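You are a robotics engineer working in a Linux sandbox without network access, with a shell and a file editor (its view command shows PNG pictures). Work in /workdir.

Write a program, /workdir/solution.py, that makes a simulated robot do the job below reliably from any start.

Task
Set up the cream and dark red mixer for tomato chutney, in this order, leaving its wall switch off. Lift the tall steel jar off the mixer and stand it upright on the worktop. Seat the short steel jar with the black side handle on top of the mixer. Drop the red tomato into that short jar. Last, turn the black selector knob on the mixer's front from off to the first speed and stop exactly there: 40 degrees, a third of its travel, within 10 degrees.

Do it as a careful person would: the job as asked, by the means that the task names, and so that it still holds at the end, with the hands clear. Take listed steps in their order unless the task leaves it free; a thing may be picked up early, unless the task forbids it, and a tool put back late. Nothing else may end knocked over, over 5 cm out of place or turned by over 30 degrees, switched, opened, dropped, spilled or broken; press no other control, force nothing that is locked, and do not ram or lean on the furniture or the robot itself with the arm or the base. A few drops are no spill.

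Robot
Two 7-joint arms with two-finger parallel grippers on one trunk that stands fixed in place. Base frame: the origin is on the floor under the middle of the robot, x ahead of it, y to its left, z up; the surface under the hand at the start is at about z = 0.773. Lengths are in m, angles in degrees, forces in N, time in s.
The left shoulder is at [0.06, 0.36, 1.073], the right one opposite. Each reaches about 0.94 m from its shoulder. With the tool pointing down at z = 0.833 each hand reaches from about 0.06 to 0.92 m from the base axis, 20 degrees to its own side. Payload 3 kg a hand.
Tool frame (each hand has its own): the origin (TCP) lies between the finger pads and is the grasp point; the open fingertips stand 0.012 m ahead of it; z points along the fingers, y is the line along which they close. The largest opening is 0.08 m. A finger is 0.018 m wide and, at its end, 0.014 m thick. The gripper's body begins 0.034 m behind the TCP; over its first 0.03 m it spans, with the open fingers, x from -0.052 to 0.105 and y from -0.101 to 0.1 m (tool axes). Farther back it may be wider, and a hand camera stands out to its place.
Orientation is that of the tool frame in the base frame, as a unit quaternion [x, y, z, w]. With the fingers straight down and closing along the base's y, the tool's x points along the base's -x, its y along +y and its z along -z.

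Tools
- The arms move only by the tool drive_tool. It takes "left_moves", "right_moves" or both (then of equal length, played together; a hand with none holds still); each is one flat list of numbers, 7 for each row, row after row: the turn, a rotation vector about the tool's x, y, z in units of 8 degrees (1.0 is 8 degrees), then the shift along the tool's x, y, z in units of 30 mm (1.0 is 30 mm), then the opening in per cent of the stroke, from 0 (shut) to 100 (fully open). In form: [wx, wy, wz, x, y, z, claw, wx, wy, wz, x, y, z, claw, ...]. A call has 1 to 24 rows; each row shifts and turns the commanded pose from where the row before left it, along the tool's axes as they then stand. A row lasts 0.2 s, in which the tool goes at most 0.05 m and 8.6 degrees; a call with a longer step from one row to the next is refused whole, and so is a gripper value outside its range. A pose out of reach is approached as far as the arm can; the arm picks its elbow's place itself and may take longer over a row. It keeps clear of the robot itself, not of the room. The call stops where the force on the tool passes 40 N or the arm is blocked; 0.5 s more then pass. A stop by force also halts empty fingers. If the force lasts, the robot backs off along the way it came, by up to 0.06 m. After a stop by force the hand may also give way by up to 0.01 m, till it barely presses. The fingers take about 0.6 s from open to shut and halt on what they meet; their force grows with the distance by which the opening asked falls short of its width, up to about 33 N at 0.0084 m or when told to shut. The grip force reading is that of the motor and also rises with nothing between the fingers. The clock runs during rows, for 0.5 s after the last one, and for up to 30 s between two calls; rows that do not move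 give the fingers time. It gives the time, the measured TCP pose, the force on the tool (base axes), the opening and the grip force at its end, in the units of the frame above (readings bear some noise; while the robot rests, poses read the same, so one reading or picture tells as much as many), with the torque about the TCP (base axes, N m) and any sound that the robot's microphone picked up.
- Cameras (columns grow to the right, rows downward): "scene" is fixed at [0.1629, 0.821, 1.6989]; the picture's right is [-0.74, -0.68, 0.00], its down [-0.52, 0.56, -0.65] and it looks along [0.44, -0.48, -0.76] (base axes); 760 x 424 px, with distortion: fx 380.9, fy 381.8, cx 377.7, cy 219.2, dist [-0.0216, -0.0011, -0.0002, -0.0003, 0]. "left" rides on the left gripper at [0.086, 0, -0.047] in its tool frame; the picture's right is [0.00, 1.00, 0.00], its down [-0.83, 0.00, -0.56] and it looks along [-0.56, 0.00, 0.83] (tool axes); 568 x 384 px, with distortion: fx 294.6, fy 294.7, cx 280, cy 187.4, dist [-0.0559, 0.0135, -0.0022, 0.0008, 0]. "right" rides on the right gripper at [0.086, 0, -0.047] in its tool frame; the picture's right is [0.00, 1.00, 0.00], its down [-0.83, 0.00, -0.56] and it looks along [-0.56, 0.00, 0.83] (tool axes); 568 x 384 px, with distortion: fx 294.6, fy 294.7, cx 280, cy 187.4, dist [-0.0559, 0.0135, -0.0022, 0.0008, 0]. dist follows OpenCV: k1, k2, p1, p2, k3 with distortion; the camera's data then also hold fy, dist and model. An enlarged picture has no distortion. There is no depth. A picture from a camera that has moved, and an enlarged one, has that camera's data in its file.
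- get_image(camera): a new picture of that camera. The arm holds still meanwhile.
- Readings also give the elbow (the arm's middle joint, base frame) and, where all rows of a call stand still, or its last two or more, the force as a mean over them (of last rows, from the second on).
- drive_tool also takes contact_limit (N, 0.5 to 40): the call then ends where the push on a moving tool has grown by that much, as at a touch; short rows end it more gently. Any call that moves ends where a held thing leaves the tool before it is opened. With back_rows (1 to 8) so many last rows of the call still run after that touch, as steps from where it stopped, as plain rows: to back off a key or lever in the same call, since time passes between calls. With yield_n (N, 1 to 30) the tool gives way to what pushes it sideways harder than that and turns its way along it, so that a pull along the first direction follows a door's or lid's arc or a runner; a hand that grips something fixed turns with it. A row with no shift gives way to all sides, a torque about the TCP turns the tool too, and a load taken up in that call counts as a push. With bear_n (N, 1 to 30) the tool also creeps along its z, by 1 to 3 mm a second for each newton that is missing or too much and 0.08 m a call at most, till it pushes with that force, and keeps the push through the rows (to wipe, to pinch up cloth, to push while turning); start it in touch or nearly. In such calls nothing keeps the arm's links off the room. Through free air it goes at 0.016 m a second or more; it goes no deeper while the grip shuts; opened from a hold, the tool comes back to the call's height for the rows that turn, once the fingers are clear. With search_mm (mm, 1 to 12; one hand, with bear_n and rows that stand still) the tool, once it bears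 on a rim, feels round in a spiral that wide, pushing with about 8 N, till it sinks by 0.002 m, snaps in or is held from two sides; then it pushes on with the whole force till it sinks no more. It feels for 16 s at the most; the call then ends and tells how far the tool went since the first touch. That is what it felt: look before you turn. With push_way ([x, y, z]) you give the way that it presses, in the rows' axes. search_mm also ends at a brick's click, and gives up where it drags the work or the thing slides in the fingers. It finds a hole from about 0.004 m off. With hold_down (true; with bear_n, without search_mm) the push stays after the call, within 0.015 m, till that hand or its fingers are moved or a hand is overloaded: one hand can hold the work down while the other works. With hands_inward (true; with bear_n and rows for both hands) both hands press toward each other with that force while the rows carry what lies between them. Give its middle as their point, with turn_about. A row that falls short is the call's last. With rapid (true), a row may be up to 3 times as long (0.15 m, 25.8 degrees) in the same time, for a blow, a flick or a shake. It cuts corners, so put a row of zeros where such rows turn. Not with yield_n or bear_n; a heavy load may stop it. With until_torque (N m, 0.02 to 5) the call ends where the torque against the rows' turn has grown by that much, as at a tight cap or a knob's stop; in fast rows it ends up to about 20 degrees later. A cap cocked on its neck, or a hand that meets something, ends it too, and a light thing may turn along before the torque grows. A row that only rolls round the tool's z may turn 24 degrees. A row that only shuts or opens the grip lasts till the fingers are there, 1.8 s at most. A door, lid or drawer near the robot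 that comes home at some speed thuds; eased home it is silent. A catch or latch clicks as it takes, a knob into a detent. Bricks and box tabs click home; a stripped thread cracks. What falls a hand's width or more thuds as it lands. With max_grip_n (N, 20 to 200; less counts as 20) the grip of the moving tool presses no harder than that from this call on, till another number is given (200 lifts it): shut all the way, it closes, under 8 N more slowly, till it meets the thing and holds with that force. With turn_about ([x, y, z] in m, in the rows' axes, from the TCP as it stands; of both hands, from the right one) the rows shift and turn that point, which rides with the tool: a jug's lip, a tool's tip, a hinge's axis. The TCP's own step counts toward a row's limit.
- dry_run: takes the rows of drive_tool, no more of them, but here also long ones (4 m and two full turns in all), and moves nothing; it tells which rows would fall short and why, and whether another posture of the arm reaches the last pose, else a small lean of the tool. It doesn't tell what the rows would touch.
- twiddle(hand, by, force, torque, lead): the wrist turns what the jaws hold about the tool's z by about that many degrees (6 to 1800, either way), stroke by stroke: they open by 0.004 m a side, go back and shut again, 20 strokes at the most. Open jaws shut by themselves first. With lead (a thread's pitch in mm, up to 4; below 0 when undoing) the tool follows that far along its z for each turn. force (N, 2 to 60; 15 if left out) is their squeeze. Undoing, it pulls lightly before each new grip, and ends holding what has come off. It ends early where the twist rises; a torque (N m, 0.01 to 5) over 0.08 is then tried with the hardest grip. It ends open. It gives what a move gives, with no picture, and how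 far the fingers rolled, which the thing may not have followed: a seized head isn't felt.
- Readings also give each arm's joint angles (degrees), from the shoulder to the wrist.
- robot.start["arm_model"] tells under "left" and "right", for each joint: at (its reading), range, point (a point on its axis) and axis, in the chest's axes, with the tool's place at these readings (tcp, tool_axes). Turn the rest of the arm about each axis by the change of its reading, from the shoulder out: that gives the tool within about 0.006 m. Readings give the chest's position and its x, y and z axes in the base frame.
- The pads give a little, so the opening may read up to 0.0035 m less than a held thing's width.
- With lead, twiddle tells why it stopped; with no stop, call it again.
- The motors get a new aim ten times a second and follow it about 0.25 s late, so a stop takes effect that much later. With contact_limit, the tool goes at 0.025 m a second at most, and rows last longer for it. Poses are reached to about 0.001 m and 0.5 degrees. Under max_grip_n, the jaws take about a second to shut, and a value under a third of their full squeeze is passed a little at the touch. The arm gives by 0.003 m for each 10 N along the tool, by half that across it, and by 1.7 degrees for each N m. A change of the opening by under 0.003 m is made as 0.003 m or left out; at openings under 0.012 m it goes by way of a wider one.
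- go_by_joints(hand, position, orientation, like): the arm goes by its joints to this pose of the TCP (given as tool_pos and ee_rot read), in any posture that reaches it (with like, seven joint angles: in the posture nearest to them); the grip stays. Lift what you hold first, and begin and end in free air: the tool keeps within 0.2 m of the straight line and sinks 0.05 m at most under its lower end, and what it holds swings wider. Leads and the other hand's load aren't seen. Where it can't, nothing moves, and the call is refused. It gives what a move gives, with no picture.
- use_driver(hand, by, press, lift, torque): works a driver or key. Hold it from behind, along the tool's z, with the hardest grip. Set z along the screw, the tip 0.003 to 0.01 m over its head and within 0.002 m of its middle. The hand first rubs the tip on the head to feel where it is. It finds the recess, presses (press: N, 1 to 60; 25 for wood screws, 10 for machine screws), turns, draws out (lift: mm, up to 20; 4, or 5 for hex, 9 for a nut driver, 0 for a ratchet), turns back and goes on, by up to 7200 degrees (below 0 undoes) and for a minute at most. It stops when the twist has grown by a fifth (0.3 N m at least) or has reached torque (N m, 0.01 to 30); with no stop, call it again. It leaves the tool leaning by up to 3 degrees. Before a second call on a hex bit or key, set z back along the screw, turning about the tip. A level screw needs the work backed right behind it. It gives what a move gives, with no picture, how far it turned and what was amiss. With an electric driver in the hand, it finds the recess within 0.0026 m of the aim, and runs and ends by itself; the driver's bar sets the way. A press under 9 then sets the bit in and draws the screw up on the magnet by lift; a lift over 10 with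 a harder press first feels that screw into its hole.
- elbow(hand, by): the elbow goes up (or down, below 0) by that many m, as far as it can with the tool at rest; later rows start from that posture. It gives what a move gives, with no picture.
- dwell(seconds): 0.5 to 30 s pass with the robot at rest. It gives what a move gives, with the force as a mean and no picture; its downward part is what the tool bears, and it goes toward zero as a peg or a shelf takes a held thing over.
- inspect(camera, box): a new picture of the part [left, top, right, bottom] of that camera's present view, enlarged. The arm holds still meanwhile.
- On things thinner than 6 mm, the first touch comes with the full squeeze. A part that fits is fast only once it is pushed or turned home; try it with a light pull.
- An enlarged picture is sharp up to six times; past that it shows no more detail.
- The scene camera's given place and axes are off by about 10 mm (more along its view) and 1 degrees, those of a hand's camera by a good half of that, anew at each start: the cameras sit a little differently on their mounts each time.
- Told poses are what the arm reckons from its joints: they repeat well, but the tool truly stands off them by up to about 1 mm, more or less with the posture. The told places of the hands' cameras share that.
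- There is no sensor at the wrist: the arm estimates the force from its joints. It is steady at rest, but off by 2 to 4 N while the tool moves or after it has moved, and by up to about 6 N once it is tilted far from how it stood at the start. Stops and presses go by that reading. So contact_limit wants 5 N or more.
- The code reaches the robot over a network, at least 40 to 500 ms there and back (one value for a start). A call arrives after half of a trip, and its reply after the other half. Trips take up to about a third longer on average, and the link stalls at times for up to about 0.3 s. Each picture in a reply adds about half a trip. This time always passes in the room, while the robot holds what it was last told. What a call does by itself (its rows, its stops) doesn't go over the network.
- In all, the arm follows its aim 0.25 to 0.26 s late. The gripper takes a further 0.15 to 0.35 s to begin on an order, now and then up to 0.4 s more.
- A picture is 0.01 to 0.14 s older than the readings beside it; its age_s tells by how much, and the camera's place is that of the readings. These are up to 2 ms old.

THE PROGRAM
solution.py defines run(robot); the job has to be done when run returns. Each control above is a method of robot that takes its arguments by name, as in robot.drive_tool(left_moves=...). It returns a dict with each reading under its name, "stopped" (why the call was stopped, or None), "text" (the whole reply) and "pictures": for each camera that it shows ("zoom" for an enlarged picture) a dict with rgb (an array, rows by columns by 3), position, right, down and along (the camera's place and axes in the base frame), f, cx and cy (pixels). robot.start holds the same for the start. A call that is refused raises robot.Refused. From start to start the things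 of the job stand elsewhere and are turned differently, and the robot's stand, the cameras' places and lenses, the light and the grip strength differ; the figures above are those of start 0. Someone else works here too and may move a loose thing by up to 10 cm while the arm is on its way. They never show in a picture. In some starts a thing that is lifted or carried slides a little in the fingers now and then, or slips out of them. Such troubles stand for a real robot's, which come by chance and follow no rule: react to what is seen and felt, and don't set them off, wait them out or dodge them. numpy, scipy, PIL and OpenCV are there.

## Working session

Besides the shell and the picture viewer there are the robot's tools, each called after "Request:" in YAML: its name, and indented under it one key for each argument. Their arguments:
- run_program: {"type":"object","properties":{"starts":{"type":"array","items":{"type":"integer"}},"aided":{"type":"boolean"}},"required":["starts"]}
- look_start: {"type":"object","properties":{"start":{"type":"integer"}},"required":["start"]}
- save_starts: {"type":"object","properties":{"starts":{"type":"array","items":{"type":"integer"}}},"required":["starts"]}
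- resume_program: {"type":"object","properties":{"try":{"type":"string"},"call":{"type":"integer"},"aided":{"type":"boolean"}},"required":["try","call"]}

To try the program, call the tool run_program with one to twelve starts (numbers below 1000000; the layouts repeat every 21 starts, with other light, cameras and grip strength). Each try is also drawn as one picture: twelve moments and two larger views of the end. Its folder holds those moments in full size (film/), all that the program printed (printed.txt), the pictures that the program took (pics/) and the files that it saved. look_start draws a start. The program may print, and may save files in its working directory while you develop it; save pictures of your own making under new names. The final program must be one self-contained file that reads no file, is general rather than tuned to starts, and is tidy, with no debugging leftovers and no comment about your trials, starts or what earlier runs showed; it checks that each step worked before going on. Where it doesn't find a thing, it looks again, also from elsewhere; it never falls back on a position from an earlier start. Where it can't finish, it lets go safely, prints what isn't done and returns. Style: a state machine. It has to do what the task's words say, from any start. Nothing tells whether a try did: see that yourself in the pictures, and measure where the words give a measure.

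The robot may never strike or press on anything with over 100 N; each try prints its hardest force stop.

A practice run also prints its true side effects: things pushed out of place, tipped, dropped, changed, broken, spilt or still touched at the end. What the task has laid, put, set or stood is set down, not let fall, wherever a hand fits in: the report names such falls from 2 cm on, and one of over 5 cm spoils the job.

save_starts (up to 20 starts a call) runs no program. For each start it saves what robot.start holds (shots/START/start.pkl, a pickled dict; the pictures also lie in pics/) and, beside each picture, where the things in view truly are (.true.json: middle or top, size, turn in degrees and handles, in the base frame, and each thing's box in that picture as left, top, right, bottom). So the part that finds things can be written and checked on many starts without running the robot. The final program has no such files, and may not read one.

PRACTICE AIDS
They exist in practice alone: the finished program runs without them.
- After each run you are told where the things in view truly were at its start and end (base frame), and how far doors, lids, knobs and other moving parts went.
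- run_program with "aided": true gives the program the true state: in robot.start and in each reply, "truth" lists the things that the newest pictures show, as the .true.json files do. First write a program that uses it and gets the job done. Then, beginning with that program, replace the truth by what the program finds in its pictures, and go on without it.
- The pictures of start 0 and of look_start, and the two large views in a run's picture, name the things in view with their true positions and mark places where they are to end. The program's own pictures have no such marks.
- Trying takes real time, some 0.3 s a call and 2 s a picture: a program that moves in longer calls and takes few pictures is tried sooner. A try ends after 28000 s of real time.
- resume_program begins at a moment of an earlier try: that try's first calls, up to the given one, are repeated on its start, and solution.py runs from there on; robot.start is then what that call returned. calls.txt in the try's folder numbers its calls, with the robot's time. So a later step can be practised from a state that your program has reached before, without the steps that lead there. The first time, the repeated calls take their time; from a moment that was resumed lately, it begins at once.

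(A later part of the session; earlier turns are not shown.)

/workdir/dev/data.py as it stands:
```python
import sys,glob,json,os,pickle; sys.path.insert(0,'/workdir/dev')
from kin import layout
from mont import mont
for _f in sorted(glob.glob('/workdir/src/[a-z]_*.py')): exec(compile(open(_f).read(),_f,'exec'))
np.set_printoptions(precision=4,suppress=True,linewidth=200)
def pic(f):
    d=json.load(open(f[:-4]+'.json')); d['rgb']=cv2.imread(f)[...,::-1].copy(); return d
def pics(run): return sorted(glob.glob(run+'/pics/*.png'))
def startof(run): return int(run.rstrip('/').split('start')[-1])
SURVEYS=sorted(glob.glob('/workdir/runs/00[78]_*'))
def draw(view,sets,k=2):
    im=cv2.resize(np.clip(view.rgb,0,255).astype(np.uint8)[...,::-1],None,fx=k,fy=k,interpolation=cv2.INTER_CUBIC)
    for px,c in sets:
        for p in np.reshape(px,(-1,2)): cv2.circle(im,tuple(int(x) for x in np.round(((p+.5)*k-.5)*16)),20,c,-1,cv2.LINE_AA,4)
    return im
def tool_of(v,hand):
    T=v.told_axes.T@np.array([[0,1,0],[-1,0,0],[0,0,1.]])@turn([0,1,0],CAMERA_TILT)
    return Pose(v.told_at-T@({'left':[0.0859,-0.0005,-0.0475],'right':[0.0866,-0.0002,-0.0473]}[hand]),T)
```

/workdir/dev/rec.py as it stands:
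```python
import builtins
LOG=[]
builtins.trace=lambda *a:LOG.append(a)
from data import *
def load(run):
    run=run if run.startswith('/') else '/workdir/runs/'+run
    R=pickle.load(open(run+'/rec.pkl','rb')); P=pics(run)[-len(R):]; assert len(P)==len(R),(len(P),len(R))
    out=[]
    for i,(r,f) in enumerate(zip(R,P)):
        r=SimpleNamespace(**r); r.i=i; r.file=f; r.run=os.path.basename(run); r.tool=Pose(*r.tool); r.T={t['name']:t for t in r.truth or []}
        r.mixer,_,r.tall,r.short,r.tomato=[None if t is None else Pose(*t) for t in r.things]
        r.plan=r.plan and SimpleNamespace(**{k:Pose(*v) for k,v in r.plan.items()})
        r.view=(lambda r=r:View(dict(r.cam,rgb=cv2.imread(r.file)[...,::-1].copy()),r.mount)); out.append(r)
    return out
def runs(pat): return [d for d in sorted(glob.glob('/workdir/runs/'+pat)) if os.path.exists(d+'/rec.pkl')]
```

Request:
run_program:
  starts: [504,505,506,507,508,509,510,511,512,513,514]

```text
start 504: the program ran to its end; ended at 389 s after 155 calls; force stops 0; side effects: none; picture: runs/120_start504/film.png
truly, at the start (base frame, m): tall mixer jar middle [0.861, -0.07, 1.018], turned 7.0 degrees; main worktop top [0.545, 0.698, 0.773], turned 7.0 degrees; small mixer jar middle [0.64, -0.106, 0.826], turned 91.0 degrees; mixer jar seat top [0.837, -0.073, 0.933], turned 7.0 degrees; ripe tomato middle [0.448, 0.106, 0.791], turned -83.0 degrees; mixer speed knob middle [0.726, -0.086, 0.841], turned to 0.0 degrees (shut 0.0, open 120.0); puri press lid middle [0.6, 0.375, 0.897], turned to 110.0 degrees (shut 0.0, open 110.0); pressure cooker lid middle [0.622, -0.447, 1.069], turned 157.0 degrees; kadhi ladle middle [0.908, 0.379, 1.248], turned -83.0 degrees; tall mixer jar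 lid middle [0.837, -0.073, 1.125], turned 7.0 degrees; brass pestle middle [0.692, 0.212, 0.861], turned 7.0 degrees; brass mortar middle [0.58, 0.229, 0.816], turned 7.0 degrees; flour sieve middle [0.893, 0.495, 1.303], turned -83.0 degrees; pressure cooker middle [0.633, -0.452, 0.97], turned 157.0 degrees; peeled chikoo middle [0.688, 0.349, 0.796], turned 4.0 degrees; coconut scraper crank middle [0.878, 0.314, 0.913], turned to -0.4 degrees (shut 0.0, open 360.0)
truly, at the end (base frame, m): tall mixer jar middle [0.334, 0.204, 0.858], turned 51.0 degrees; main worktop top [0.545, 0.698, 0.773], turned 7.0 degrees; small mixer jar middle [0.82, -0.058, 0.986], turned 138.0 degrees; mixer jar seat top [0.837, -0.073, 0.933], turned 7.0 degrees; ripe tomato middle [0.851, -0.064, 0.985], turned -128.0 degrees; mixer speed knob middle [0.726, -0.086, 0.841], turned to 40.3 degrees (shut 0.0, open 120.0); mixer grinder middle [0.837, -0.073, 0.864], turned -83.0 degrees; peppercorn cup middle [0.767, 0.1, 0.811], turned 12.0 degrees; mixer grinder plug middle [1.01, -0.193, 0.948], turned -83.0 degrees; pressure cooker lid middle [0.622, -0.447, 1.069], turned 157.0 degrees; brass pestle middle [0.692, 0.212, 0.861], turned 7.0 degrees; mixer wall switch middle [1.013, -0.273, 0.952], turned to -11.0 degrees (shut -11.0, open 11.0); pressure cooker middle [0.633, -0.452, 0.97], turned 157.0 degrees; mixer grinder cord middle [0.986, -0.152, 0.809]; brass mortar middle [0.58, 0.229, 0.816], turned 7.0 degrees
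truly, parts that move: mixer speed knob turns from 0 (shut) to 120 (open) degrees: 0 at the start, 0 to 40.3 on the way, 40.3 at the end; puri press lid turns from 0 (shut) to 110 (open) degrees: 110 at the start, 110 to 110 on the way, 110 at the end; coconut scraper crank turns from 0 (shut) to 360 (open) degrees: -0.4 at the start, -0.4 to -0.4 on the way, -0.4 at the end; mixer wall switch turns from -11 (shut) to 11 (open) degrees: -11 at the start, -11 to -11 on the way, -11 at the end; mixer coupler turns from 0 (shut) to 360 (open) degrees: -0 at the start, -0 to -0 on the way, -0 at the end; top ladle drawer slides from 0 (shut) to 430 (open) mm: 31.4 at the start, 31.4 to 31.4 on the way, 31.4 at the end

start 505: the program ran to its end; ended at 335 s after 155 calls; force stops 0; side effects: none; picture: runs/120_start505/film.png
truly, at the start (base frame, m): tall mixer jar middle [0.841, -0.077, 1.015], turned -3.0 degrees; main worktop top [0.663, 0.735, 0.77], turned -3.0 degrees; small mixer jar middle [0.481, 0.034, 0.822], turned 24.0 degrees; ripe tomato middle [0.407, -0.101, 0.788], turned 14.0 degrees; mixer speed knob middle [0.705, -0.069, 0.837], turned to 0.0 degrees (shut 0.0, open 120.0); pressure cooker lid middle [0.541, -0.407, 1.065], turned 147.0 degrees; tall mixer jar lid middle [0.817, -0.075, 1.121], turned -3.0 degrees; pressure cooker middle [0.551, -0.413, 0.967], turned 147.0 degrees; puri press lid middle [0.661, 0.407, 0.893], turned to 110.0 degrees (shut 0.0, open 110.0)
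truly, at the end (base frame, m): tall mixer jar middle [0.41, 0.281, 0.855], turned 38.0 degrees; main worktop top [0.663, 0.735, 0.77], turned -3.0 degrees; small mixer jar middle [0.83, -0.055, 0.982], turned 53.0 degrees; ripe tomato middle [0.797, -0.067, 0.981], turned -83.0 degrees; mixer speed knob middle [0.705, -0.069, 0.837], turned to 40.4 degrees (shut 0.0, open 120.0); mixer grinder middle [0.817, -0.075, 0.86], turned -93.0 degrees; peppercorn cup middle [0.778, 0.107, 0.807], turned 2.0 degrees; mixer grinder plug middle [0.967, -0.224, 0.944], turned -93.0 degrees; pressure cooker lid middle [0.541, -0.407, 1.065], turned 147.0 degrees; brass pestle middle [0.724, 0.23, 0.857], turned -3.0 degrees; mixer wall switch middle [0.956, -0.304, 0.949], turned to -11.0 degrees (shut -11.0, open 11.0); pressure cooker middle [0.551, -0.413, 0.967], turned 147.0 degrees; mixer grinder cord middle [0.95, -0.179, 0.805]; brass mortar middle [0.616, 0.267, 0.812], turned -3.0 degrees
truly, parts that move: mixer speed knob turns from 0 (shut) to 120 (open) degrees: 0 at the start, 0 to 40.4 on the way, 40.4 at the end; puri press lid turns from 0 (shut) to 110 (open) degrees: 110 at the start, 110 to 110 on the way, 110 at the end; mixer wall switch turns from -11 (shut) to 11 (open) degrees: -11 at the start, -11 to -11 on the way, -11 at the end; coconut scraper crank turns from 0 (shut) to 360 (open) degrees: -0.4 at the start, -0.4 to -0.4 on the way, -0.4 at the end; mixer coupler turns from 0 (shut) to 360 (open) degrees: -0 at the start, -0 to -0 on the way, -0 at the end; top ladle drawer slides from 0 (shut) to 430 (open) mm: 0 at the start, 0 to 0 on the way, 0 at the end; middle ladle drawer slides from 0 (shut) to 430 (open) mm: 48 at the start, 48 to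 48 on the way, 48 at the end; large burner knob turns from 0 (shut) to 160 (open) degrees: 0 at the start, 0 to 0 on the way, 0 at the end

start 506: the program ran to its end; ended at 331 s after 156 calls; force stops 0; side effects: none; picture: runs/120_start506/film.png
truly, at the start (base frame, m): tall mixer jar middle [0.797, -0.192, 1.029], turned -4.0 degrees; main worktop top [0.635, 0.623, 0.784], turned -4.0 degrees; small mixer jar middle [0.416, 0.118, 0.837], turned -129.0 degrees; mixer jar seat top [0.772, -0.19, 0.944], turned -4.0 degrees; ripe tomato middle [0.482, -0.121, 0.802], turned -58.0 degrees; mixer speed knob middle [0.661, -0.181, 0.852], turned to 0.0 degrees (shut 0.0, open 120.0); tall mixer jar lid middle [0.772, -0.19, 1.136], turned -4.0 degrees; puri press lid middle [0.627, 0.296, 0.908], turned to 110.0 degrees (shut 0.0, open 110.0); pressure cooker lid middle [0.489, -0.515, 1.08], turned 146.0 degrees; brass mortar middle [0.579, 0.156, 0.827], turned -4.0 degrees; brass pestle middle [0.686, 0.118, 0.872], turned -4.0 degrees; kadhi ladle middle [0.929, 0.239, 1.259], turned -94.0 degrees; pressure cooker middle [0.499, -0.522, 0.981], turned 146.0 degrees; mixer grinder plug middle [0.919, -0.342, 0.959], turned -94.0 degrees; peeled chikoo middle [0.708, 0.252, 0.807], turned -7.0 degrees; mixer grinder middle [0.772, -0.19, 0.875], turned -94.0 degrees
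truly, at the end (base frame, m): tall mixer jar middle [0.361, -0.024, 0.869], turned 31.0 degrees; main worktop top [0.635, 0.623, 0.784], turned -4.0 degrees; small mixer jar middle [0.757, -0.207, 0.997], turned -128.0 degrees; mixer jar seat top [0.772, -0.19, 0.944], turned -4.0 degrees; ripe tomato middle [0.788, -0.2, 0.997], turned -6.0 degrees; mixer speed knob middle [0.661, -0.181, 0.852], turned to 39.8 degrees (shut 0.0, open 120.0); mixer grinder middle [0.772, -0.19, 0.875], turned -94.0 degrees; tall mixer jar lid middle [0.34, -0.037, 0.976], turned 31.0 degrees; peppercorn cup middle [0.737, -0.007, 0.822], turned 1.0 degrees; mixer grinder plug middle [0.919, -0.342, 0.959], turned -94.0 degrees; pressure cooker lid middle [0.489, -0.515, 1.08], turned 146.0 degrees; brass pestle middle [0.686, 0.118, 0.872], turned -4.0 degrees; mixer wall switch middle [0.907, -0.421, 0.963], turned to -11.0 degrees (shut -11.0, open 11.0); pressure cooker middle [0.499, -0.522, 0.981], turned 146.0 degrees; mixer grinder cord middle [0.904, -0.297, 0.82]; brass mortar middle [0.579, 0.156, 0.827], turned -4.0 degrees
truly, parts that move: mixer speed knob turns from 0 (shut) to 120 (open) degrees: 0 at the start, 0 to 39.8 on the way, 39.8 at the end; puri press lid turns from 0 (shut) to 110 (open) degrees: 110 at the start, 110 to 110 on the way, 110 at the end; mixer wall switch turns from -11 (shut) to 11 (open) degrees: -11 at the start, -11 to -11 on the way, -11 at the end; coconut scraper crank turns from 0 (shut) to 360 (open) degrees: -0.4 at the start, -0.4 to -0.4 on the way, -0.4 at the end; top ladle drawer slides from 0 (shut) to 430 (open) mm: 0 at the start, 0 to 0 on the way, 0 at the end; mixer coupler turns from 0 (shut) to 360 (open) degrees: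 0 at the start, 0 to 0 on the way, 0 at the end; middle ladle drawer slides from 0 (shut) to 430 (open) mm: 0 at the start, 0 to 0 on the way, 0 at the end

start 507: the program ran to its end; ended at 321 s after 156 calls; force stops 0; side effects: none; picture: runs/120_start507/film.png
truly, at the start (base frame, m): tall mixer jar middle [0.859, -0.198, 1.024], turned -2.0 degrees; main worktop top [0.656, 0.607, 0.779], turned -2.0 degrees; small mixer jar middle [0.478, -0.027, 0.832], turned 152.0 degrees; mixer jar seat top [0.835, -0.198, 0.939], turned -2.0 degrees; ripe tomato middle [0.369, -0.272, 0.797], turned 106.0 degrees; mixer speed knob middle [0.723, -0.195, 0.847], turned to 0.0 degrees (shut 0.0, open 120.0); puri press lid middle [0.665, 0.28, 0.903], turned to 110.0 degrees (shut 0.0, open 110.0); pressure cooker lid middle [0.569, -0.537, 1.075], turned 148.0 degrees; tall mixer jar lid middle [0.835, -0.198, 1.131], turned -2.0 degrees; pressure cooker middle [0.579, -0.543, 0.976], turned 148.0 degrees; brass mortar middle [0.624, 0.138, 0.822], turned -2.0 degrees; kadhi ladle middle [0.97, 0.239, 1.254], turned -92.0 degrees; brass pestle middle [0.733, 0.105, 0.867], turned -2.0 degrees
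truly, at the end (base frame, m): tall mixer jar middle [0.439, 0.148, 0.864], turned 40.0 degrees; main worktop top [0.656, 0.607, 0.779], turned -2.0 degrees; small mixer jar middle [0.812, -0.191, 0.992], turned 162.0 degrees; mixer jar seat top [0.835, -0.198, 0.939], turned -1.0 degrees; mixer speed knob middle [0.723, -0.195, 0.847], turned to 40.3 degrees (shut 0.0, open 120.0); mixer grinder middle [0.835, -0.198, 0.87], turned -91.0 degrees; peppercorn cup middle [0.79, -0.016, 0.817], turned 4.0 degrees; mixer grinder plug middle [0.989, -0.342, 0.954], turned -92.0 degrees; pressure cooker lid middle [0.569, -0.537, 1.075], turned 148.0 degrees; brass pestle middle [0.733, 0.105, 0.867], turned -2.0 degrees; pressure cooker middle [0.579, -0.543, 0.976], turned 148.0 degrees; mixer wall switch middle [0.981, -0.422, 0.959], turned to -11.0 degrees (shut -11.0, open 11.0); mixer grinder cord middle [0.971, -0.298, 0.815]; tall mixer jar lid middle [0.42, 0.132, 0.971], turned 40.0 degrees; brass mortar middle [0.624, 0.138, 0.822], turned -2.0 degrees
truly, parts that move: mixer speed knob turns from 0 (shut) to 120 (open) degrees: 0 at the start, 0 to 40.3 on the way, 40.3 at the end; puri press lid turns from 0 (shut) to 110 (open) degrees: 110 at the start, 110 to 110 on the way, 110 at the end; mixer wall switch turns from -11 (shut) to 11 (open) degrees: -11 at the start, -11 to -11 on the way, -11 at the end; coconut scraper crank turns from 0 (shut) to 360 (open) degrees: -0.4 at the start, -0.4 to -0.4 on the way, -0.4 at the end; mixer coupler turns from 0 (shut) to 360 (open) degrees: -0 at the start, -0 to -0 on the way, -0 at the end; top ladle drawer slides from 0 (shut) to 430 (open) mm: 0 at the start, 0 to 0 on the way, 0 at the end; large burner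 knob turns from 0 (shut) to 160 (open) degrees: 0 at the start, 0 to 0 on the way, 0 at the end; middle ladle drawer slides from 0 (shut) to 430 (open) mm: 71.8 at the start, 71.8 to 71.8 on the way, 71.8 at the end

start 508: the program ran to its end; ended at 346 s after 156 calls; force stops 0; side effects: none; picture: runs/120_start508/film.png
truly, at the start (base frame, m): tall mixer jar middle [0.91, -0.352, 1.018], turned 0.0 degrees; main worktop top [0.683, 0.447, 0.773], turned 0.0 degrees; small mixer jar middle [0.472, -0.108, 0.826], turned 104.0 degrees; mixer jar seat top [0.885, -0.353, 0.933], turned 0.0 degrees; ripe tomato middle [0.464, -0.418, 0.791], turned -169.0 degrees; mixer speed knob middle [0.774, -0.353, 0.841], turned to 0.0 degrees (shut 0.0, open 120.0); puri press lid middle [0.701, 0.12, 0.897], turned to 110.0 degrees (shut 0.0, open 110.0); tall mixer jar lid middle [0.885, -0.353, 1.125], turned 0.0 degrees; small mixer jar lid middle [0.484, 0.146, 0.794], turned 0.0 degrees; brass mortar middle [0.664, -0.023, 0.816], turned 0.0 degrees; pressure cooker lid middle [0.63, -0.7, 1.069], turned 150.0 degrees; puri press lever middle [0.703, 0.422, 0.95], turned to 120.0 degrees (shut 0.0, open 120.0); brass pestle middle [0.774, -0.053, 0.861], turned 0.0 degrees; puri press middle [0.704, 0.252, 0.806], turned -180.0 degrees; peeled chikoo middle [0.785, 0.083, 0.797], turned -3.0 degrees; kadhi ladle middle [1.007, 0.088, 1.248], turned -90.0 degrees
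truly, at the end (base frame, m): tall mixer jar middle [0.642, -0.168, 0.858], turned 18.0 degrees; main worktop top [0.683, 0.447, 0.773], turned 0.0 degrees; small mixer jar middle [0.873, -0.335, 0.986], turned 125.0 degrees; mixer jar seat top [0.885, -0.352, 0.933], turned 0.0 degrees; ripe tomato middle [0.904, -0.347, 0.986], turned 167.0 degrees; mixer speed knob middle [0.774, -0.353, 0.841], turned to 40.2 degrees (shut 0.0, open 120.0); tall mixer jar lid middle [0.619, -0.175, 0.965], turned 18.0 degrees; mixer grinder middle [0.885, -0.352, 0.864], turned -90.0 degrees; mixer grinder plug middle [1.044, -0.492, 0.948], turned -90.0 degrees; peppercorn cup middle [0.836, -0.173, 0.811], turned 6.0 degrees; mixer wall switch middle [1.038, -0.572, 0.953], turned to -11.0 degrees (shut -11.0, open 11.0); mixer grinder cord middle [1.025, -0.448, 0.809]; brass pestle middle [0.774, -0.053, 0.861], turned 0.0 degrees
truly, parts that move: mixer speed knob turns from 0 (shut) to 120 (open) degrees: 0 at the start, 0 to 40.2 on the way, 40.2 at the end; puri press lid turns from 0 (shut) to 110 (open) degrees: 110 at the start, 110 to 110 on the way, 110 at the end; puri press lever turns from 0 (shut) to 120 (open) degrees: 120 at the start, 120 to 120 on the way, 120 at the end; mixer wall switch turns from -11 (shut) to 11 (open) degrees: -11 at the start, -11 to -11 on the way, -11 at the end; coconut scraper crank turns from 0 (shut) to 360 (open) degrees: -0.4 at the start, -0.4 to -0.4 on the way, -0.4 at the end; mixer coupler turns from 0 (shut) to 360 (open) degrees: 0 at the start, 0 to 0 on the way, 0 at the end; top ladle drawer slides from 0 (shut) to 430 (open) mm: 51 at the start, 51 to 51 on the way, 51 at the end

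start 509: the program ran to its end; ended at 371 s after 156 calls; force stops 0; side effects: none; picture: runs/120_start509/film.png
truly, at the start (base frame, m): tall mixer jar middle [0.846, -0.383, 1.014], turned -5.0 degrees; main worktop top [0.686, 0.433, 0.769], turned -5.0 degrees; small mixer jar middle [0.55, -0.26, 0.822], turned 53.0 degrees; ripe tomato middle [0.368, -0.182, 0.787], turned 158.0 degrees; mixer speed knob middle [0.711, -0.372, 0.837], turned to 0.0 degrees (shut 0.0, open 120.0); pressure cooker lid middle [0.539, -0.706, 1.064], turned 145.0 degrees; puri press lid middle [0.677, 0.105, 0.893], turned to 110.0 degrees (shut 0.0, open 110.0); pressure cooker middle [0.549, -0.713, 0.966], turned 145.0 degrees; tall mixer jar lid middle [0.822, -0.381, 1.12], turned -5.0 degrees; kadhi ladle middle [0.979, 0.048, 1.244], turned -95.0 degrees
truly, at the end (base frame, m): tall mixer jar middle [0.457, -0.035, 0.854], turned 50.0 degrees; main worktop top [0.686, 0.433, 0.769], turned -5.0 degrees; small mixer jar middle [0.818, -0.358, 0.982], turned 102.0 degrees; mixer speed knob middle [0.711, -0.372, 0.837], turned to 39.8 degrees (shut 0.0, open 120.0); mixer grinder middle [0.822, -0.381, 0.86], turned -94.0 degrees; mixer grinder plug middle [0.969, -0.533, 0.944], turned -95.0 degrees; peppercorn cup middle [0.787, -0.197, 0.807], turned 1.0 degrees; pressure cooker lid middle [0.539, -0.706, 1.064], turned 145.0 degrees; mixer wall switch middle [0.956, -0.612, 0.948], turned to -11.0 degrees (shut -11.0, open 11.0); pressure cooker middle [0.549, -0.713, 0.966], turned 145.0 degrees; mixer grinder cord middle [0.953, -0.488, 0.805]; brass pestle middle [0.736, -0.073, 0.856], turned -5.0 degrees; tall mixer jar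 lid middle [0.441, -0.053, 0.96], turned 50.0 degrees
truly, parts that move: mixer speed knob turns from 0 (shut) to 120 (open) degrees: 0 at the start, 0 to 39.8 on the way, 39.8 at the end; puri press lid turns from 0 (shut) to 110 (open) degrees: 110 at the start, 110 to 110 on the way, 110 at the end; mixer wall switch turns from -11 (shut) to 11 (open) degrees: -11 at the start, -11 to -11 on the way, -11 at the end; coconut scraper crank turns from 0 (shut) to 360 (open) degrees: -0.4 at the start, -0.4 to -0.4 on the way, -0.4 at the end; mixer coupler turns from 0 (shut) to 360 (open) degrees: -0 at the start, -0 to -0 on the way, -0 at the end; top ladle drawer slides from 0 (shut) to 430 (open) mm: 0 at the start, 0 to 0 on the way, 0 at the end; middle ladle drawer slides from 0 (shut) to 430 (open) mm: 73.1 at the start, 73.1 to 73.1 on the way, 73.1 at the end

start 510: the program ran to its end; ended at 345 s after 155 calls; force stops 0; side effects: none; picture: runs/120_start510/film.png
truly, at the start (base frame, m): tall mixer jar middle [0.86, -0.05, 1.026], turned 4.0 degrees; main worktop top [0.577, 0.732, 0.781], turned 4.0 degrees; small mixer jar middle [0.55, -0.13, 0.833], turned 154.0 degrees; ripe tomato middle [0.342, 0.166, 0.799], turned 113.0 degrees; mixer speed knob middle [0.725, -0.06, 0.849], turned to 0.0 degrees (shut 0.0, open 120.0); pressure cooker lid middle [0.606, -0.416, 1.076], turned 154.0 degrees; tall mixer jar lid middle [0.836, -0.052, 1.132], turned 4.0 degrees; pressure cooker middle [0.616, -0.421, 0.978], turned 154.0 degrees; puri press lid middle [0.619, 0.406, 0.904], turned to 110.0 degrees (shut 0.0, open 110.0); kadhi ladle middle [0.926, 0.396, 1.255], turned -86.0 degrees
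truly, at the end (base frame, m): tall mixer jar middle [0.524, 0.109, 0.866], turned 14.0 degrees; main worktop top [0.577, 0.732, 0.781], turned 4.0 degrees; small mixer jar middle [0.813, -0.056, 0.993], turned -171.0 degrees; mixer speed knob middle [0.725, -0.06, 0.849], turned to 40.2 degrees (shut 0.0, open 120.0); mixer grinder middle [0.836, -0.052, 0.872], turned -86.0 degrees; tall mixer jar lid middle [0.501, 0.103, 0.972], turned 14.0 degrees; peppercorn cup middle [0.774, 0.124, 0.818], turned 10.0 degrees; mixer grinder plug middle [1.004, -0.179, 0.956], turned -86.0 degrees; pressure cooker lid middle [0.606, -0.416, 1.076], turned 154.0 degrees; brass pestle middle [0.704, 0.24, 0.868], turned 4.0 degrees; mixer wall switch middle [1.004, -0.26, 0.96], turned to -11.0 degrees (shut -11.0, open 11.0); pressure cooker middle [0.616, -0.421, 0.978], turned 154.0 degrees; mixer grinder cord middle [0.982, -0.137, 0.817]; brass mortar middle [0.592, 0.261, 0.824], turned 4.0 degrees
truly, parts that move: mixer speed knob turns from 0 (shut) to 120 (open) degrees: 0 at the start, 0 to 40.2 on the way, 40.2 at the end; puri press lid turns from 0 (shut) to 110 (open) degrees: 110 at the start, 110 to 110 on the way, 110 at the end; mixer wall switch turns from -11 (shut) to 11 (open) degrees: -11 at the start, -11 to -11 on the way, -11 at the end; coconut scraper crank turns from 0 (shut) to 360 (open) degrees: -0.4 at the start, -0.4 to -0.4 on the way, -0.4 at the end; mixer coupler turns from 0 (shut) to 360 (open) degrees: -0 at the start, -0 to -0 on the way, -0 at the end

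start 511: the program ran to its end; ended at 598 s after 279 calls; force stops 0; side effects: none; picture: runs/120_start511/film.png
truly, at the start (base frame, m): tall mixer jar middle [0.928, -0.368, 1.018], turned -5.0 degrees; main worktop top [0.772, 0.448, 0.773], turned -5.0 degrees; small mixer jar middle [0.52, -0.356, 0.825], turned -159.0 degrees; mixer jar seat top [0.903, -0.366, 0.933], turned -5.0 degrees; ripe tomato middle [0.478, -0.119, 0.791], turned -144.0 degrees; mixer speed knob middle [0.792, -0.357, 0.841], turned to 0.0 degrees (shut 0.0, open 120.0); pressure cooker lid middle [0.618, -0.69, 1.068], turned 145.0 degrees; pressure cooker middle [0.628, -0.697, 0.97], turned 145.0 degrees
truly, at the end (base frame, m): tall mixer jar middle [0.721, -0.173, 0.858], turned -18.0 degrees; main worktop top [0.772, 0.448, 0.773], turned -5.0 degrees; small mixer jar middle [0.88, -0.361, 0.985], turned 165.0 degrees; mixer jar seat top [0.903, -0.366, 0.933], turned -5.0 degrees; ripe tomato middle [0.907, -0.389, 0.99], turned -142.0 degrees; mixer speed knob middle [0.792, -0.357, 0.841], turned to 39.9 degrees (shut 0.0, open 120.0); tall mixer jar lid middle [0.698, -0.166, 0.964], turned -18.0 degrees; mixer grinder middle [0.903, -0.366, 0.864], turned -95.0 degrees; mixer grinder plug middle [1.049, -0.519, 0.948], turned -95.0 degrees; pressure cooker lid middle [0.618, -0.69, 1.068], turned 145.0 degrees; peppercorn cup middle [0.87, -0.183, 0.81], turned 1.0 degrees; pressure cooker middle [0.628, -0.697, 0.97], turned 145.0 degrees; mixer wall switch middle [1.036, -0.599, 0.952], turned to -11.0 degrees (shut -11.0, open 11.0); mixer grinder cord middle [1.034, -0.474, 0.809]; brass pestle middle [0.819, -0.058, 0.86],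 turned -5.0 degrees
truly, parts that move: mixer speed knob turns from 0 (shut) to 120 (open) degrees: 0 at the start, 0 to 39.9 on the way, 39.9 at the end; mixer wall switch turns from -11 (shut) to 11 (open) degrees: -11 at the start, -11 to -11 on the way, -11 at the end; coconut scraper crank turns from 0 (shut) to 360 (open) degrees: -0.4 at the start, -0.4 to -0.4 on the way, -0.4 at the end; puri press lid turns from 0 (shut) to 110 (open) degrees: 110 at the start, 110 to 110 on the way, 110 at the end; mixer coupler turns from 0 (shut) to 360 (open) degrees: 0 at the start, 0 to 0 on the way, 0 at the end; top ladle drawer slides from 0 (shut) to 430 (open) mm: 67.2 at the start, 67.2 to 67.2 on the way, 67.2 at the end; large burner knob turns from 0 (shut) to 160 (open) degrees: 0 at the start, 0 to 0 on the way, 0 at the end; middle ladle drawer slides from 0 (shut) to 430 (open) mm: 0 at the start, 0 to 0 on the way, 0 at the end
Setback in take_short_jar: the short jar is no longer where it was
Setback in take_tomato: a move was stopped
Setback in take_tomato: the load was lost
Setback in take_tomato: a move was stopped

start 512: the program ran to its end; ended at 364 s after 156 calls; force stops 0; side effects: none; picture: runs/120_start512/film.png
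truly, at the start (base frame, m): tall mixer jar middle [0.816, -0.235, 1.016], turned -3.0 degrees; main worktop top [0.64, 0.577, 0.771], turned -3.0 degrees; small mixer jar middle [0.395, -0.007, 0.823], turned -157.0 degrees; ripe tomato middle [0.27, -0.257, 0.789], turned -155.0 degrees; mixer speed knob middle [0.68, -0.227, 0.839], turned to 0.0 degrees (shut 0.0, open 120.0); pressure cooker lid middle [0.515, -0.564, 1.066], turned 147.0 degrees; tall mixer jar lid middle [0.792, -0.234, 1.122], turned -3.0 degrees; pressure cooker middle [0.525, -0.571, 0.968], turned 147.0 degrees; puri press lid middle [0.638, 0.249, 0.895], turned to 110.0 degrees (shut 0.0, open 110.0)
truly, at the end (base frame, m): tall mixer jar middle [0.58, -0.054, 0.856], turned 18.0 degrees; main worktop top [0.64, 0.577, 0.771], turned -3.0 degrees; small mixer jar middle [0.77, -0.248, 0.983], turned -145.0 degrees; ripe tomato middle [0.797, -0.253, 0.985], turned -159.0 degrees; mixer speed knob middle [0.68, -0.228, 0.839], turned to 40.5 degrees (shut 0.0, open 120.0); tall mixer jar lid middle [0.557, -0.062, 0.962], turned 18.0 degrees; mixer grinder middle [0.792, -0.234, 0.862], turned -93.0 degrees; mixer grinder plug middle [0.941, -0.383, 0.946], turned -93.0 degrees; pressure cooker lid middle [0.515, -0.564, 1.066], turned 147.0 degrees; peppercorn cup middle [0.753, -0.051, 0.809], turned 2.0 degrees; pressure cooker middle [0.525, -0.571, 0.968], turned 147.0 degrees; mixer wall switch middle [0.93, -0.463, 0.95], turned to -11.0 degrees (shut -11.0, open 11.0); mixer grinder cord middle [0.925, -0.338, 0.807]; brass pestle middle [0.7, 0.072, 0.858], turned -3.0 degrees
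truly, parts that move: mixer speed knob turns from 0 (shut) to 120 (open) degrees: 0 at the start, 0 to 40.5 on the way, 40.5 at the end; puri press lid turns from 0 (shut) to 110 (open) degrees: 110 at the start, 110 to 110 on the way, 110 at the end; mixer wall switch turns from -11 (shut) to 11 (open) degrees: -11 at the start, -11 to -11 on the way, -11 at the end; coconut scraper crank turns from 0 (shut) to 360 (open) degrees: -0.4 at the start, -0.4 to -0.4 on the way, -0.4 at the end; top ladle drawer slides from 0 (shut) to 430 (open) mm: 0 at the start, 0 to 0 on the way, 0 at the end; mixer coupler turns from 0 (shut) to 360 (open) degrees: 0 at the start, 0 to 0 on the way, 0 at the end; middle ladle drawer slides from 0 (shut) to 430 (open) mm: 81.9 at the start, 81.9 to 81.9 on the way, 81.9 at the end

start 513: the program ran to its end; ended at 342 s after 156 calls; force stops 0; side effects: none; picture: runs/120_start513/film.png
truly, at the start (base frame, m): tall mixer jar middle [0.86, 0.08, 1.029], turned 5.0 degrees; main worktop top [0.563, 0.856, 0.783], turned 5.0 degrees; small mixer jar middle [0.581, 0.22, 0.836], turned 135.0 degrees; mixer jar seat top [0.836, 0.078, 0.943], turned 5.0 degrees; ripe tomato middle [0.398, 0.306, 0.801], turned 40.0 degrees; mixer speed knob middle [0.725, 0.067, 0.851], turned to 0.0 degrees (shut 0.0, open 120.0); pressure cooker lid middle [0.612, -0.291, 1.079], turned 155.0 degrees; pressure cooker middle [0.623, -0.296, 0.981], turned 155.0 degrees; tall mixer jar lid middle [0.836, 0.078, 1.135], turned 5.0 degrees; puri press lid middle [0.61, 0.532, 0.907], turned to 110.0 degrees (shut 0.0, open 110.0)
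truly, at the end (base frame, m): tall mixer jar middle [0.431, -0.102, 0.869], turned 3.0 degrees; main worktop top [0.563, 0.856, 0.783], turned 5.0 degrees; small mixer jar middle [0.842, 0.101, 0.996], turned 73.0 degrees; mixer speed knob middle [0.725, 0.067, 0.851], turned to 39.8 degrees (shut 0.0, open 120.0); mixer grinder middle [0.836, 0.078, 0.874], turned -85.0 degrees; tall mixer jar lid middle [0.407, -0.103, 0.975], turned 3.0 degrees; mixer grinder plug middle [1.006, -0.047, 0.958], turned -85.0 degrees; pressure cooker lid middle [0.612, -0.291, 1.079], turned 155.0 degrees; peppercorn cup middle [0.77, 0.252, 0.821], turned 11.0 degrees; pressure cooker middle [0.623, -0.296, 0.981], turned 155.0 degrees; mixer wall switch middle [1.007, -0.128, 0.963], turned to -11.0 degrees (shut -11.0, open 11.0); mixer grinder cord middle [0.983, -0.005, 0.819]; brass pestle middle [0.699, 0.366, 0.871], turned 5.0 degrees
truly, parts that move: mixer speed knob turns from 0 (shut) to 120 (open) degrees: 0 at the start, 0 to 39.8 on the way, 39.8 at the end; puri press lid turns from 0 (shut) to 110 (open) degrees: 110 at the start, 110 to 110 on the way, 110 at the end; mixer wall switch turns from -11 (shut) to 11 (open) degrees: -11 at the start, -11 to -11 on the way, -11 at the end; coconut scraper crank turns from 0 (shut) to 360 (open) degrees: -0.4 at the start, -0.4 to -0.4 on the way, -0.4 at the end; large burner knob turns from 0 (shut) to 160 (open) degrees: 0 at the start, 0 to 0 on the way, 0 at the end; mixer coupler turns from 0 (shut) to 360 (open) degrees: -0 at the start, -0 to -0 on the way, -0 at the end

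start 514: the program ran to its end; ended at 335 s after 156 calls; force stops 0; side effects: none; picture: runs/120_start514/film.png
truly, at the start (base frame, m): tall mixer jar middle [0.812, -0.318, 1.013], turned -3.0 degrees; main worktop top [0.635, 0.494, 0.768], turned -3.0 degrees; small mixer jar middle [0.358, -0.208, 0.82], turned -91.0 degrees; ripe tomato middle [0.492, -0.09, 0.786], turned 86.0 degrees; mixer speed knob middle [0.677, -0.31, 0.836], turned to 0.0 degrees (shut 0.0, open 120.0); pressure cooker lid middle [0.511, -0.648, 1.063], turned 147.0 degrees; tall mixer jar lid middle [0.788, -0.317, 1.119], turned -3.0 degrees; pressure cooker middle [0.521, -0.654, 0.965], turned 147.0 degrees; puri press lid middle [0.633, 0.166, 0.892], turned to 110.0 degrees (shut 0.0, open 110.0); small mixer jar lid middle [0.418, 0.206, 0.789], turned -3.0 degrees; brass mortar middle [0.588, 0.026, 0.811], turned -3.0 degrees
truly, at the end (base frame, m): tall mixer jar middle [0.378, 0.044, 0.853], turned 45.0 degrees; main worktop top [0.635, 0.494, 0.768], turned -3.0 degrees; small mixer jar middle [0.807, -0.33, 0.98], turned -39.0 degrees; ripe tomato middle [0.804, -0.302, 0.98], turned 131.0 degrees; mixer speed knob middle [0.677, -0.31, 0.836], turned to 40.3 degrees (shut 0.0, open 120.0); mixer grinder middle [0.788, -0.317, 0.859], turned -93.0 degrees; peppercorn cup middle [0.749, -0.134, 0.806], turned 2.0 degrees; mixer grinder plug middle [0.937, -0.466, 0.943], turned -93.0 degrees; mixer wall switch middle [0.927, -0.545, 0.947], turned to -11.0 degrees (shut -11.0, open 11.0); brass pestle middle [0.696, -0.011, 0.855], turned -3.0 degrees; mixer grinder cord middle [0.921, -0.421, 0.804]; brass mortar middle [0.588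, 0.026, 0.811], turned -3.0 degrees
truly, parts that move: mixer speed knob turns from 0 (shut) to 120 (open) degrees: 0 at the start, 0 to 40.3 on the way, 40.3 at the end; puri press lid turns from 0 (shut) to 110 (open) degrees: 110 at the start, 110 to 110 on the way, 110 at the end; mixer wall switch turns from -11 (shut) to 11 (open) degrees: -11 at the start, -11 to -11 on the way, -11 at the end; coconut scraper crank turns from 0 (shut) to 360 (open) degrees: -0.4 at the start, -0.4 to -0.4 on the way, -0.4 at the end; mixer coupler turns from 0 (shut) to 360 (open) degrees: -0 at the start, -0 to -0 on the way, -0 at the end; top ladle drawer slides from 0 (shut) to 430 (open) mm: 0 at the start, 0 to 0 on the way, 0 at the end
```

```bash
cd /workdir/dev; cat /tmp/tom.py; PYTHONPATH=.:$PYTHONPATH python /tmp/tom.py 120; cd ..; ls runs/120_start511; grep -n "max_grip_n" runs/120_start511/calls.txt | cut -c1-260
```

```text
from rec import *
ims=[]
for r in sys.argv[1:]:
    P=pics('/workdir/runs/'+r)
    im=cv2.imread(P[-12])[70:310,164:404].copy(); cv2.putText(im,r,(4,16),0,0.5,(0,255,255),1); ims.append(im)
cv2.imwrite('/tmp/tom2.png',np.hstack(ims))
calls.txt
film
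film.png
pics
printed.txt
solution.pyTraceback (most recent call last):
  File "/tmp/tom.py", line 5, in <module>
    im=cv2.imread(P[-12])[70:310,164:404].copy(); cv2.putText(im,r,(4,16),0,0.5,(0,255,255),1); ims.append(im)
                  ~^^^^^
IndexError: list index out of range
```

```bash
cd /workdir/dev; cat > /tmp/tom.py <<'EOF'
from rec import *
ims=[]
for r in sys.argv[1:]:
    P=pics('/workdir/runs/'+r)
    im=cv2.imread(P[-12])[70:310,164:404].copy(); cv2.putText(im,r,(4,16),0,0.5,(0,255,255),1); ims.append(im)
while len(ims)%6: ims.append(0*ims[0])
cv2.imwrite('/tmp/tom2.png',np.vstack([np.hstack(ims[i:i+6]) for i in range(0,len(ims),6)]))
EOF
PYTHONPATH=.:$PYTHONPATH python /tmp/tom.py $(cd ../runs; ls -d 120_*); cd ..; sed -n 130,240p runs/120_start511/calls.txt | cut -c1-200 | grep -v "get_image\|go_by_joints"
```

```text
132 279.0 s drive_tool
133 284.1 s drive_tool
134 289.2 s drive_tool
135 294.2 s drive_tool
137 298.6 s drive_tool
139 303.0 s drive_tool
140 304.5 s drive_tool
141 306.3 s drive_tool
142 308.2 s drive_tool
143 309.5 s drive_tool
144 311.5 s drive_tool
145 315.0 s drive_tool
146 316.3 s drive_tool
164 347.4 s drive_tool
165 352.4 s drive_tool
166 357.5 s drive_tool
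167 362.6 s drive_tool
169 366.8 s drive_tool
171 370.9 s drive_tool
172 372.4 s drive_tool
173 374.0 s drive_tool
174 375.7 s drive_tool
175 376.9 s drive_tool
176 379.1 s drive_tool
177 382.5 s drive_tool
178 383.8 s drive_tool
196 411.0 s drive_tool
197 416.1 s drive_tool
198 421.2 s drive_tool
199 426.3 s drive_tool
201 430.7 s drive_tool
203 435.0 s drive_tool
204 436.5 s drive_tool
205 438.4 s drive_tool
206 440.2 s drive_tool
207 442.0 s drive_tool
208 443.5 s drive_tool
209 445.5 s drive_tool
210 448.2 s drive_tool
211 449.5 s drive_tool
229 480.6 s drive_tool
230 485.7 s drive_tool
231 490.8 s drive_tool
232 495.8 s drive_tool
234 500.1 s drive_tool
236 504.3 s drive_tool
237 505.7 s drive_tool
238 507.2 s drive_tool
239 508.9 s drive_tool
240 512.6 s drive_tool
```

View /tmp/tom2.png

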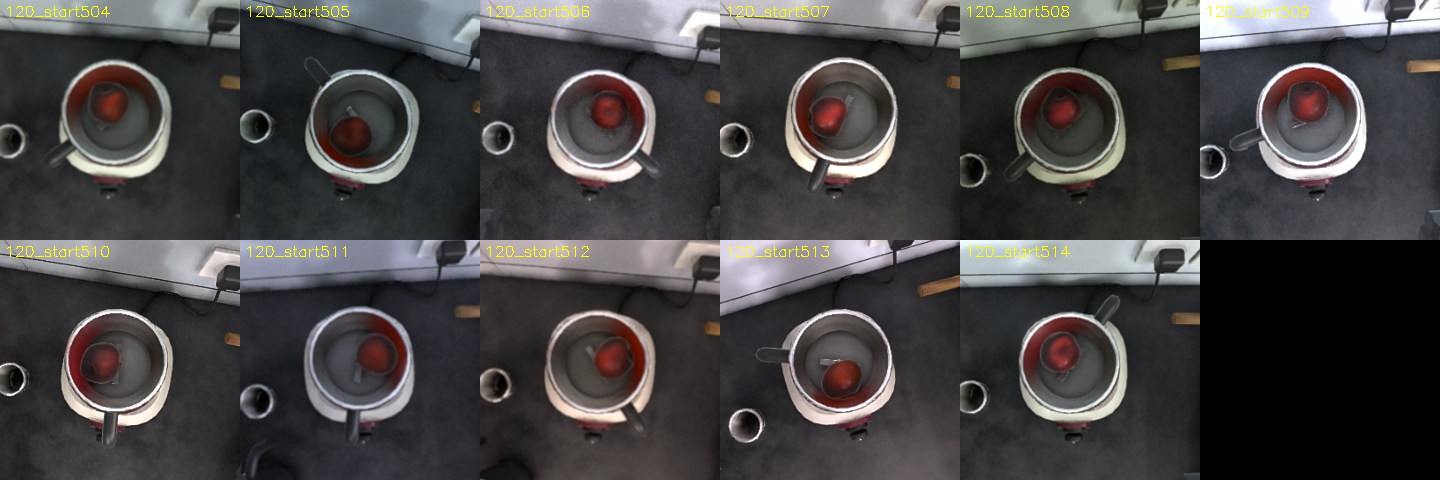

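```bash
cd /workdir; cat > solution.py <<'EOF'
def run(robot):
    h=min(("left","right"),key=lambda h:robot.start[h+"_tool_pos"][2])
    r=robot.start
    print(r[h+'_tool_pos'], r[h+'_width'], r[h+'_grip_force'], r.get('stopped'), r['text'][-300:])
EOF
```

```text
(no output)
```

Request:
resume_program:
  try: "120_start511"
  call: 141

```text
start 511: the program ran to its end; ended at 306 s after 0 calls; force stops 0; side effects: ripe tomato is still touched; picture: runs/121_start511/film.png
truly, at the start (base frame, m): tall mixer jar middle [0.928, -0.368, 1.018], turned -5.0 degrees; main worktop top [0.772, 0.448, 0.773], turned -5.0 degrees; small mixer jar middle [0.52, -0.356, 0.825], turned -159.0 degrees; mixer jar seat top [0.903, -0.366, 0.933], turned -5.0 degrees; ripe tomato middle [0.478, -0.119, 0.791], turned -144.0 degrees; mixer speed knob middle [0.792, -0.357, 0.841], turned to 0.0 degrees (shut 0.0, open 120.0); pressure cooker lid middle [0.618, -0.69, 1.068], turned 145.0 degrees; pressure cooker middle [0.628, -0.697, 0.97], turned 145.0 degrees
truly, at the end (base frame, m): tall mixer jar middle [0.721, -0.173, 0.858], turned -18.0 degrees; main worktop top [0.772, 0.448, 0.773], turned -5.0 degrees; small mixer jar middle [0.88, -0.36, 0.985], turned 166.0 degrees; mixer jar seat top [0.903, -0.366, 0.933], turned -5.0 degrees; ripe tomato middle [0.479, -0.119, 0.791], turned -144.0 degrees; mixer speed knob middle [0.792, -0.357, 0.841], turned to 0.0 degrees (shut 0.0, open 120.0); brass mortar middle [0.712, -0.019, 0.816], turned -5.0 degrees; top ladle drawer middle [0.455, -0.328, 0.619], slid to 0.0672 (shut 0.0, open 0.43); tall mixer jar lid middle [0.698, -0.166, 0.964], turned -18.0 degrees; small mixer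 jar lid middle [0.547, 0.166, 0.794], turned -5.0 degrees; brass pestle middle [0.819, -0.058, 0.86], turned -5.0 degrees; puri press lid middle [0.761, 0.12, 0.896], turned to 110.0 degrees (shut 0.0, open 110.0); peppercorn cup middle [0.87, -0.183, 0.81], turned 1.0 degrees; peeled chikoo middle [0.842, 0.076, 0.796], turned -8.0 degrees; small steel bowl middle [0.851, 0.081, 0.788], turned 83.0 degrees; middle ladle drawer middle [0.518, -0.334, 0.409], slid to 0.0 (shut 0.0, open 0.43)
truly, parts that move: mixer speed knob turns from 0 (shut) to 120 (open) degrees: 0 at the start, 0 to 0 on the way, 0 at the end; mixer wall switch turns from -11 (shut) to 11 (open) degrees: -11 at the start, -11 to -11 on the way, -11 at the end; coconut scraper crank turns from 0 (shut) to 360 (open) degrees: -0.4 at the start, -0.4 to -0.4 on the way, -0.4 at the end; puri press lid turns from 0 (shut) to 110 (open) degrees: 110 at the start, 110 to 110 on the way, 110 at the end; top ladle drawer slides from 0 (shut) to 430 (open) mm: 67.2 at the start, 67.2 to 67.2 on the way, 67.2 at the end; large burner knob turns from 0 (shut) to 160 (open) degrees: 0 at the start, 0 to 0 on the way, 0 at the end; middle ladle drawer slides from 0 (shut) to 430 (open) mm: 0 at the start, 0 to 0 on the way, 0 at the end
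[0.4811, -0.1194, 0.7926] 0.0481 11.0 None .0481
right_grip_force: 11.0
right_joint angles: [25.5, 22.8, 3.2, 135.3, 15.6, 28.0, -135.6]
right_elbow: [0.2368, -0.271, 1.332]
right joints allow a turn about the tool's z of: [280.0, -120.0]
chest position: [0.0001, 0.0001, 1.0731]
chest axes: [[1.0, 0.0, 0.0], [0.0, 1.0, 0.0], [0.0, 0.0, 1.0]]
```

Request:
resume_program:
  try: "120_start511"
  call: 142

```text
start 511: the program ran to its end; ended at 308 s after 0 calls; force stops 0; side effects: ripe tomato is still touched; picture: runs/122_start511/film.png
truly, at the start (base frame, m): tall mixer jar middle [0.928, -0.368, 1.018], turned -5.0 degrees; main worktop top [0.772, 0.448, 0.773], turned -5.0 degrees; small mixer jar middle [0.52, -0.356, 0.825], turned -159.0 degrees; mixer jar seat top [0.903, -0.366, 0.933], turned -5.0 degrees; ripe tomato middle [0.478, -0.119, 0.791], turned -144.0 degrees; mixer speed knob middle [0.792, -0.357, 0.841], turned to 0.0 degrees (shut 0.0, open 120.0); pressure cooker lid middle [0.618, -0.69, 1.068], turned 145.0 degrees; pressure cooker middle [0.628, -0.697, 0.97], turned 145.0 degrees
truly, at the end (base frame, m): tall mixer jar middle [0.721, -0.173, 0.858], turned -18.0 degrees; main worktop top [0.772, 0.448, 0.773], turned -5.0 degrees; small mixer jar middle [0.88, -0.36, 0.985], turned 166.0 degrees; ripe tomato middle [0.479, -0.119, 0.821], turned -144.0 degrees; brass mortar middle [0.712, -0.019, 0.816], turned -5.0 degrees; tall mixer jar lid middle [0.698, -0.166, 0.964], turned -18.0 degrees; top ladle drawer middle [0.455, -0.328, 0.619], slid to 0.0672 (shut 0.0, open 0.43); small mixer jar lid middle [0.547, 0.166, 0.794], turned -5.0 degrees; brass pestle middle [0.819, -0.058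, 0.86], turned -5.0 degrees; puri press lid middle [0.761, 0.12, 0.896], turned to 110.0 degrees (shut 0.0, open 110.0); peppercorn cup middle [0.87, -0.183, 0.81], turned 1.0 degrees; small steel bowl middle [0.851, 0.081, 0.788], turned 83.0 degrees
truly, parts that move: mixer speed knob turns from 0 (shut) to 120 (open) degrees: 0 at the start, 0 to 0 on the way, 0 at the end; top ladle drawer slides from 0 (shut) to 430 (open) mm: 67.2 at the start, 67.2 to 67.2 on the way, 67.2 at the end; puri press lid turns from 0 (shut) to 110 (open) degrees: 110 at the start, 110 to 110 on the way, 110 at the end; middle ladle drawer slides from 0 (shut) to 430 (open) mm: 0 at the start, 0 to 0 on the way, 0 at the end
[0.4811, -0.1194, 0.8224] 0.0481 11.3 None 481
right_grip_force: 11.3
right_joint angles: [25.5, 18.3, 2.9, 136.1, 14.4, 31.6, -134.3]
right_elbow: [0.2179, -0.2801, 1.3471]
right joints allow a turn about the tool's z of: [280.0, -120.0]
chest position: [0.0001, 0.0001, 1.0731]
chest axes: [[1.0, 0.0, 0.0], [0.0, 1.0, 0.0], [0.0, 0.0, 1.0]]
```

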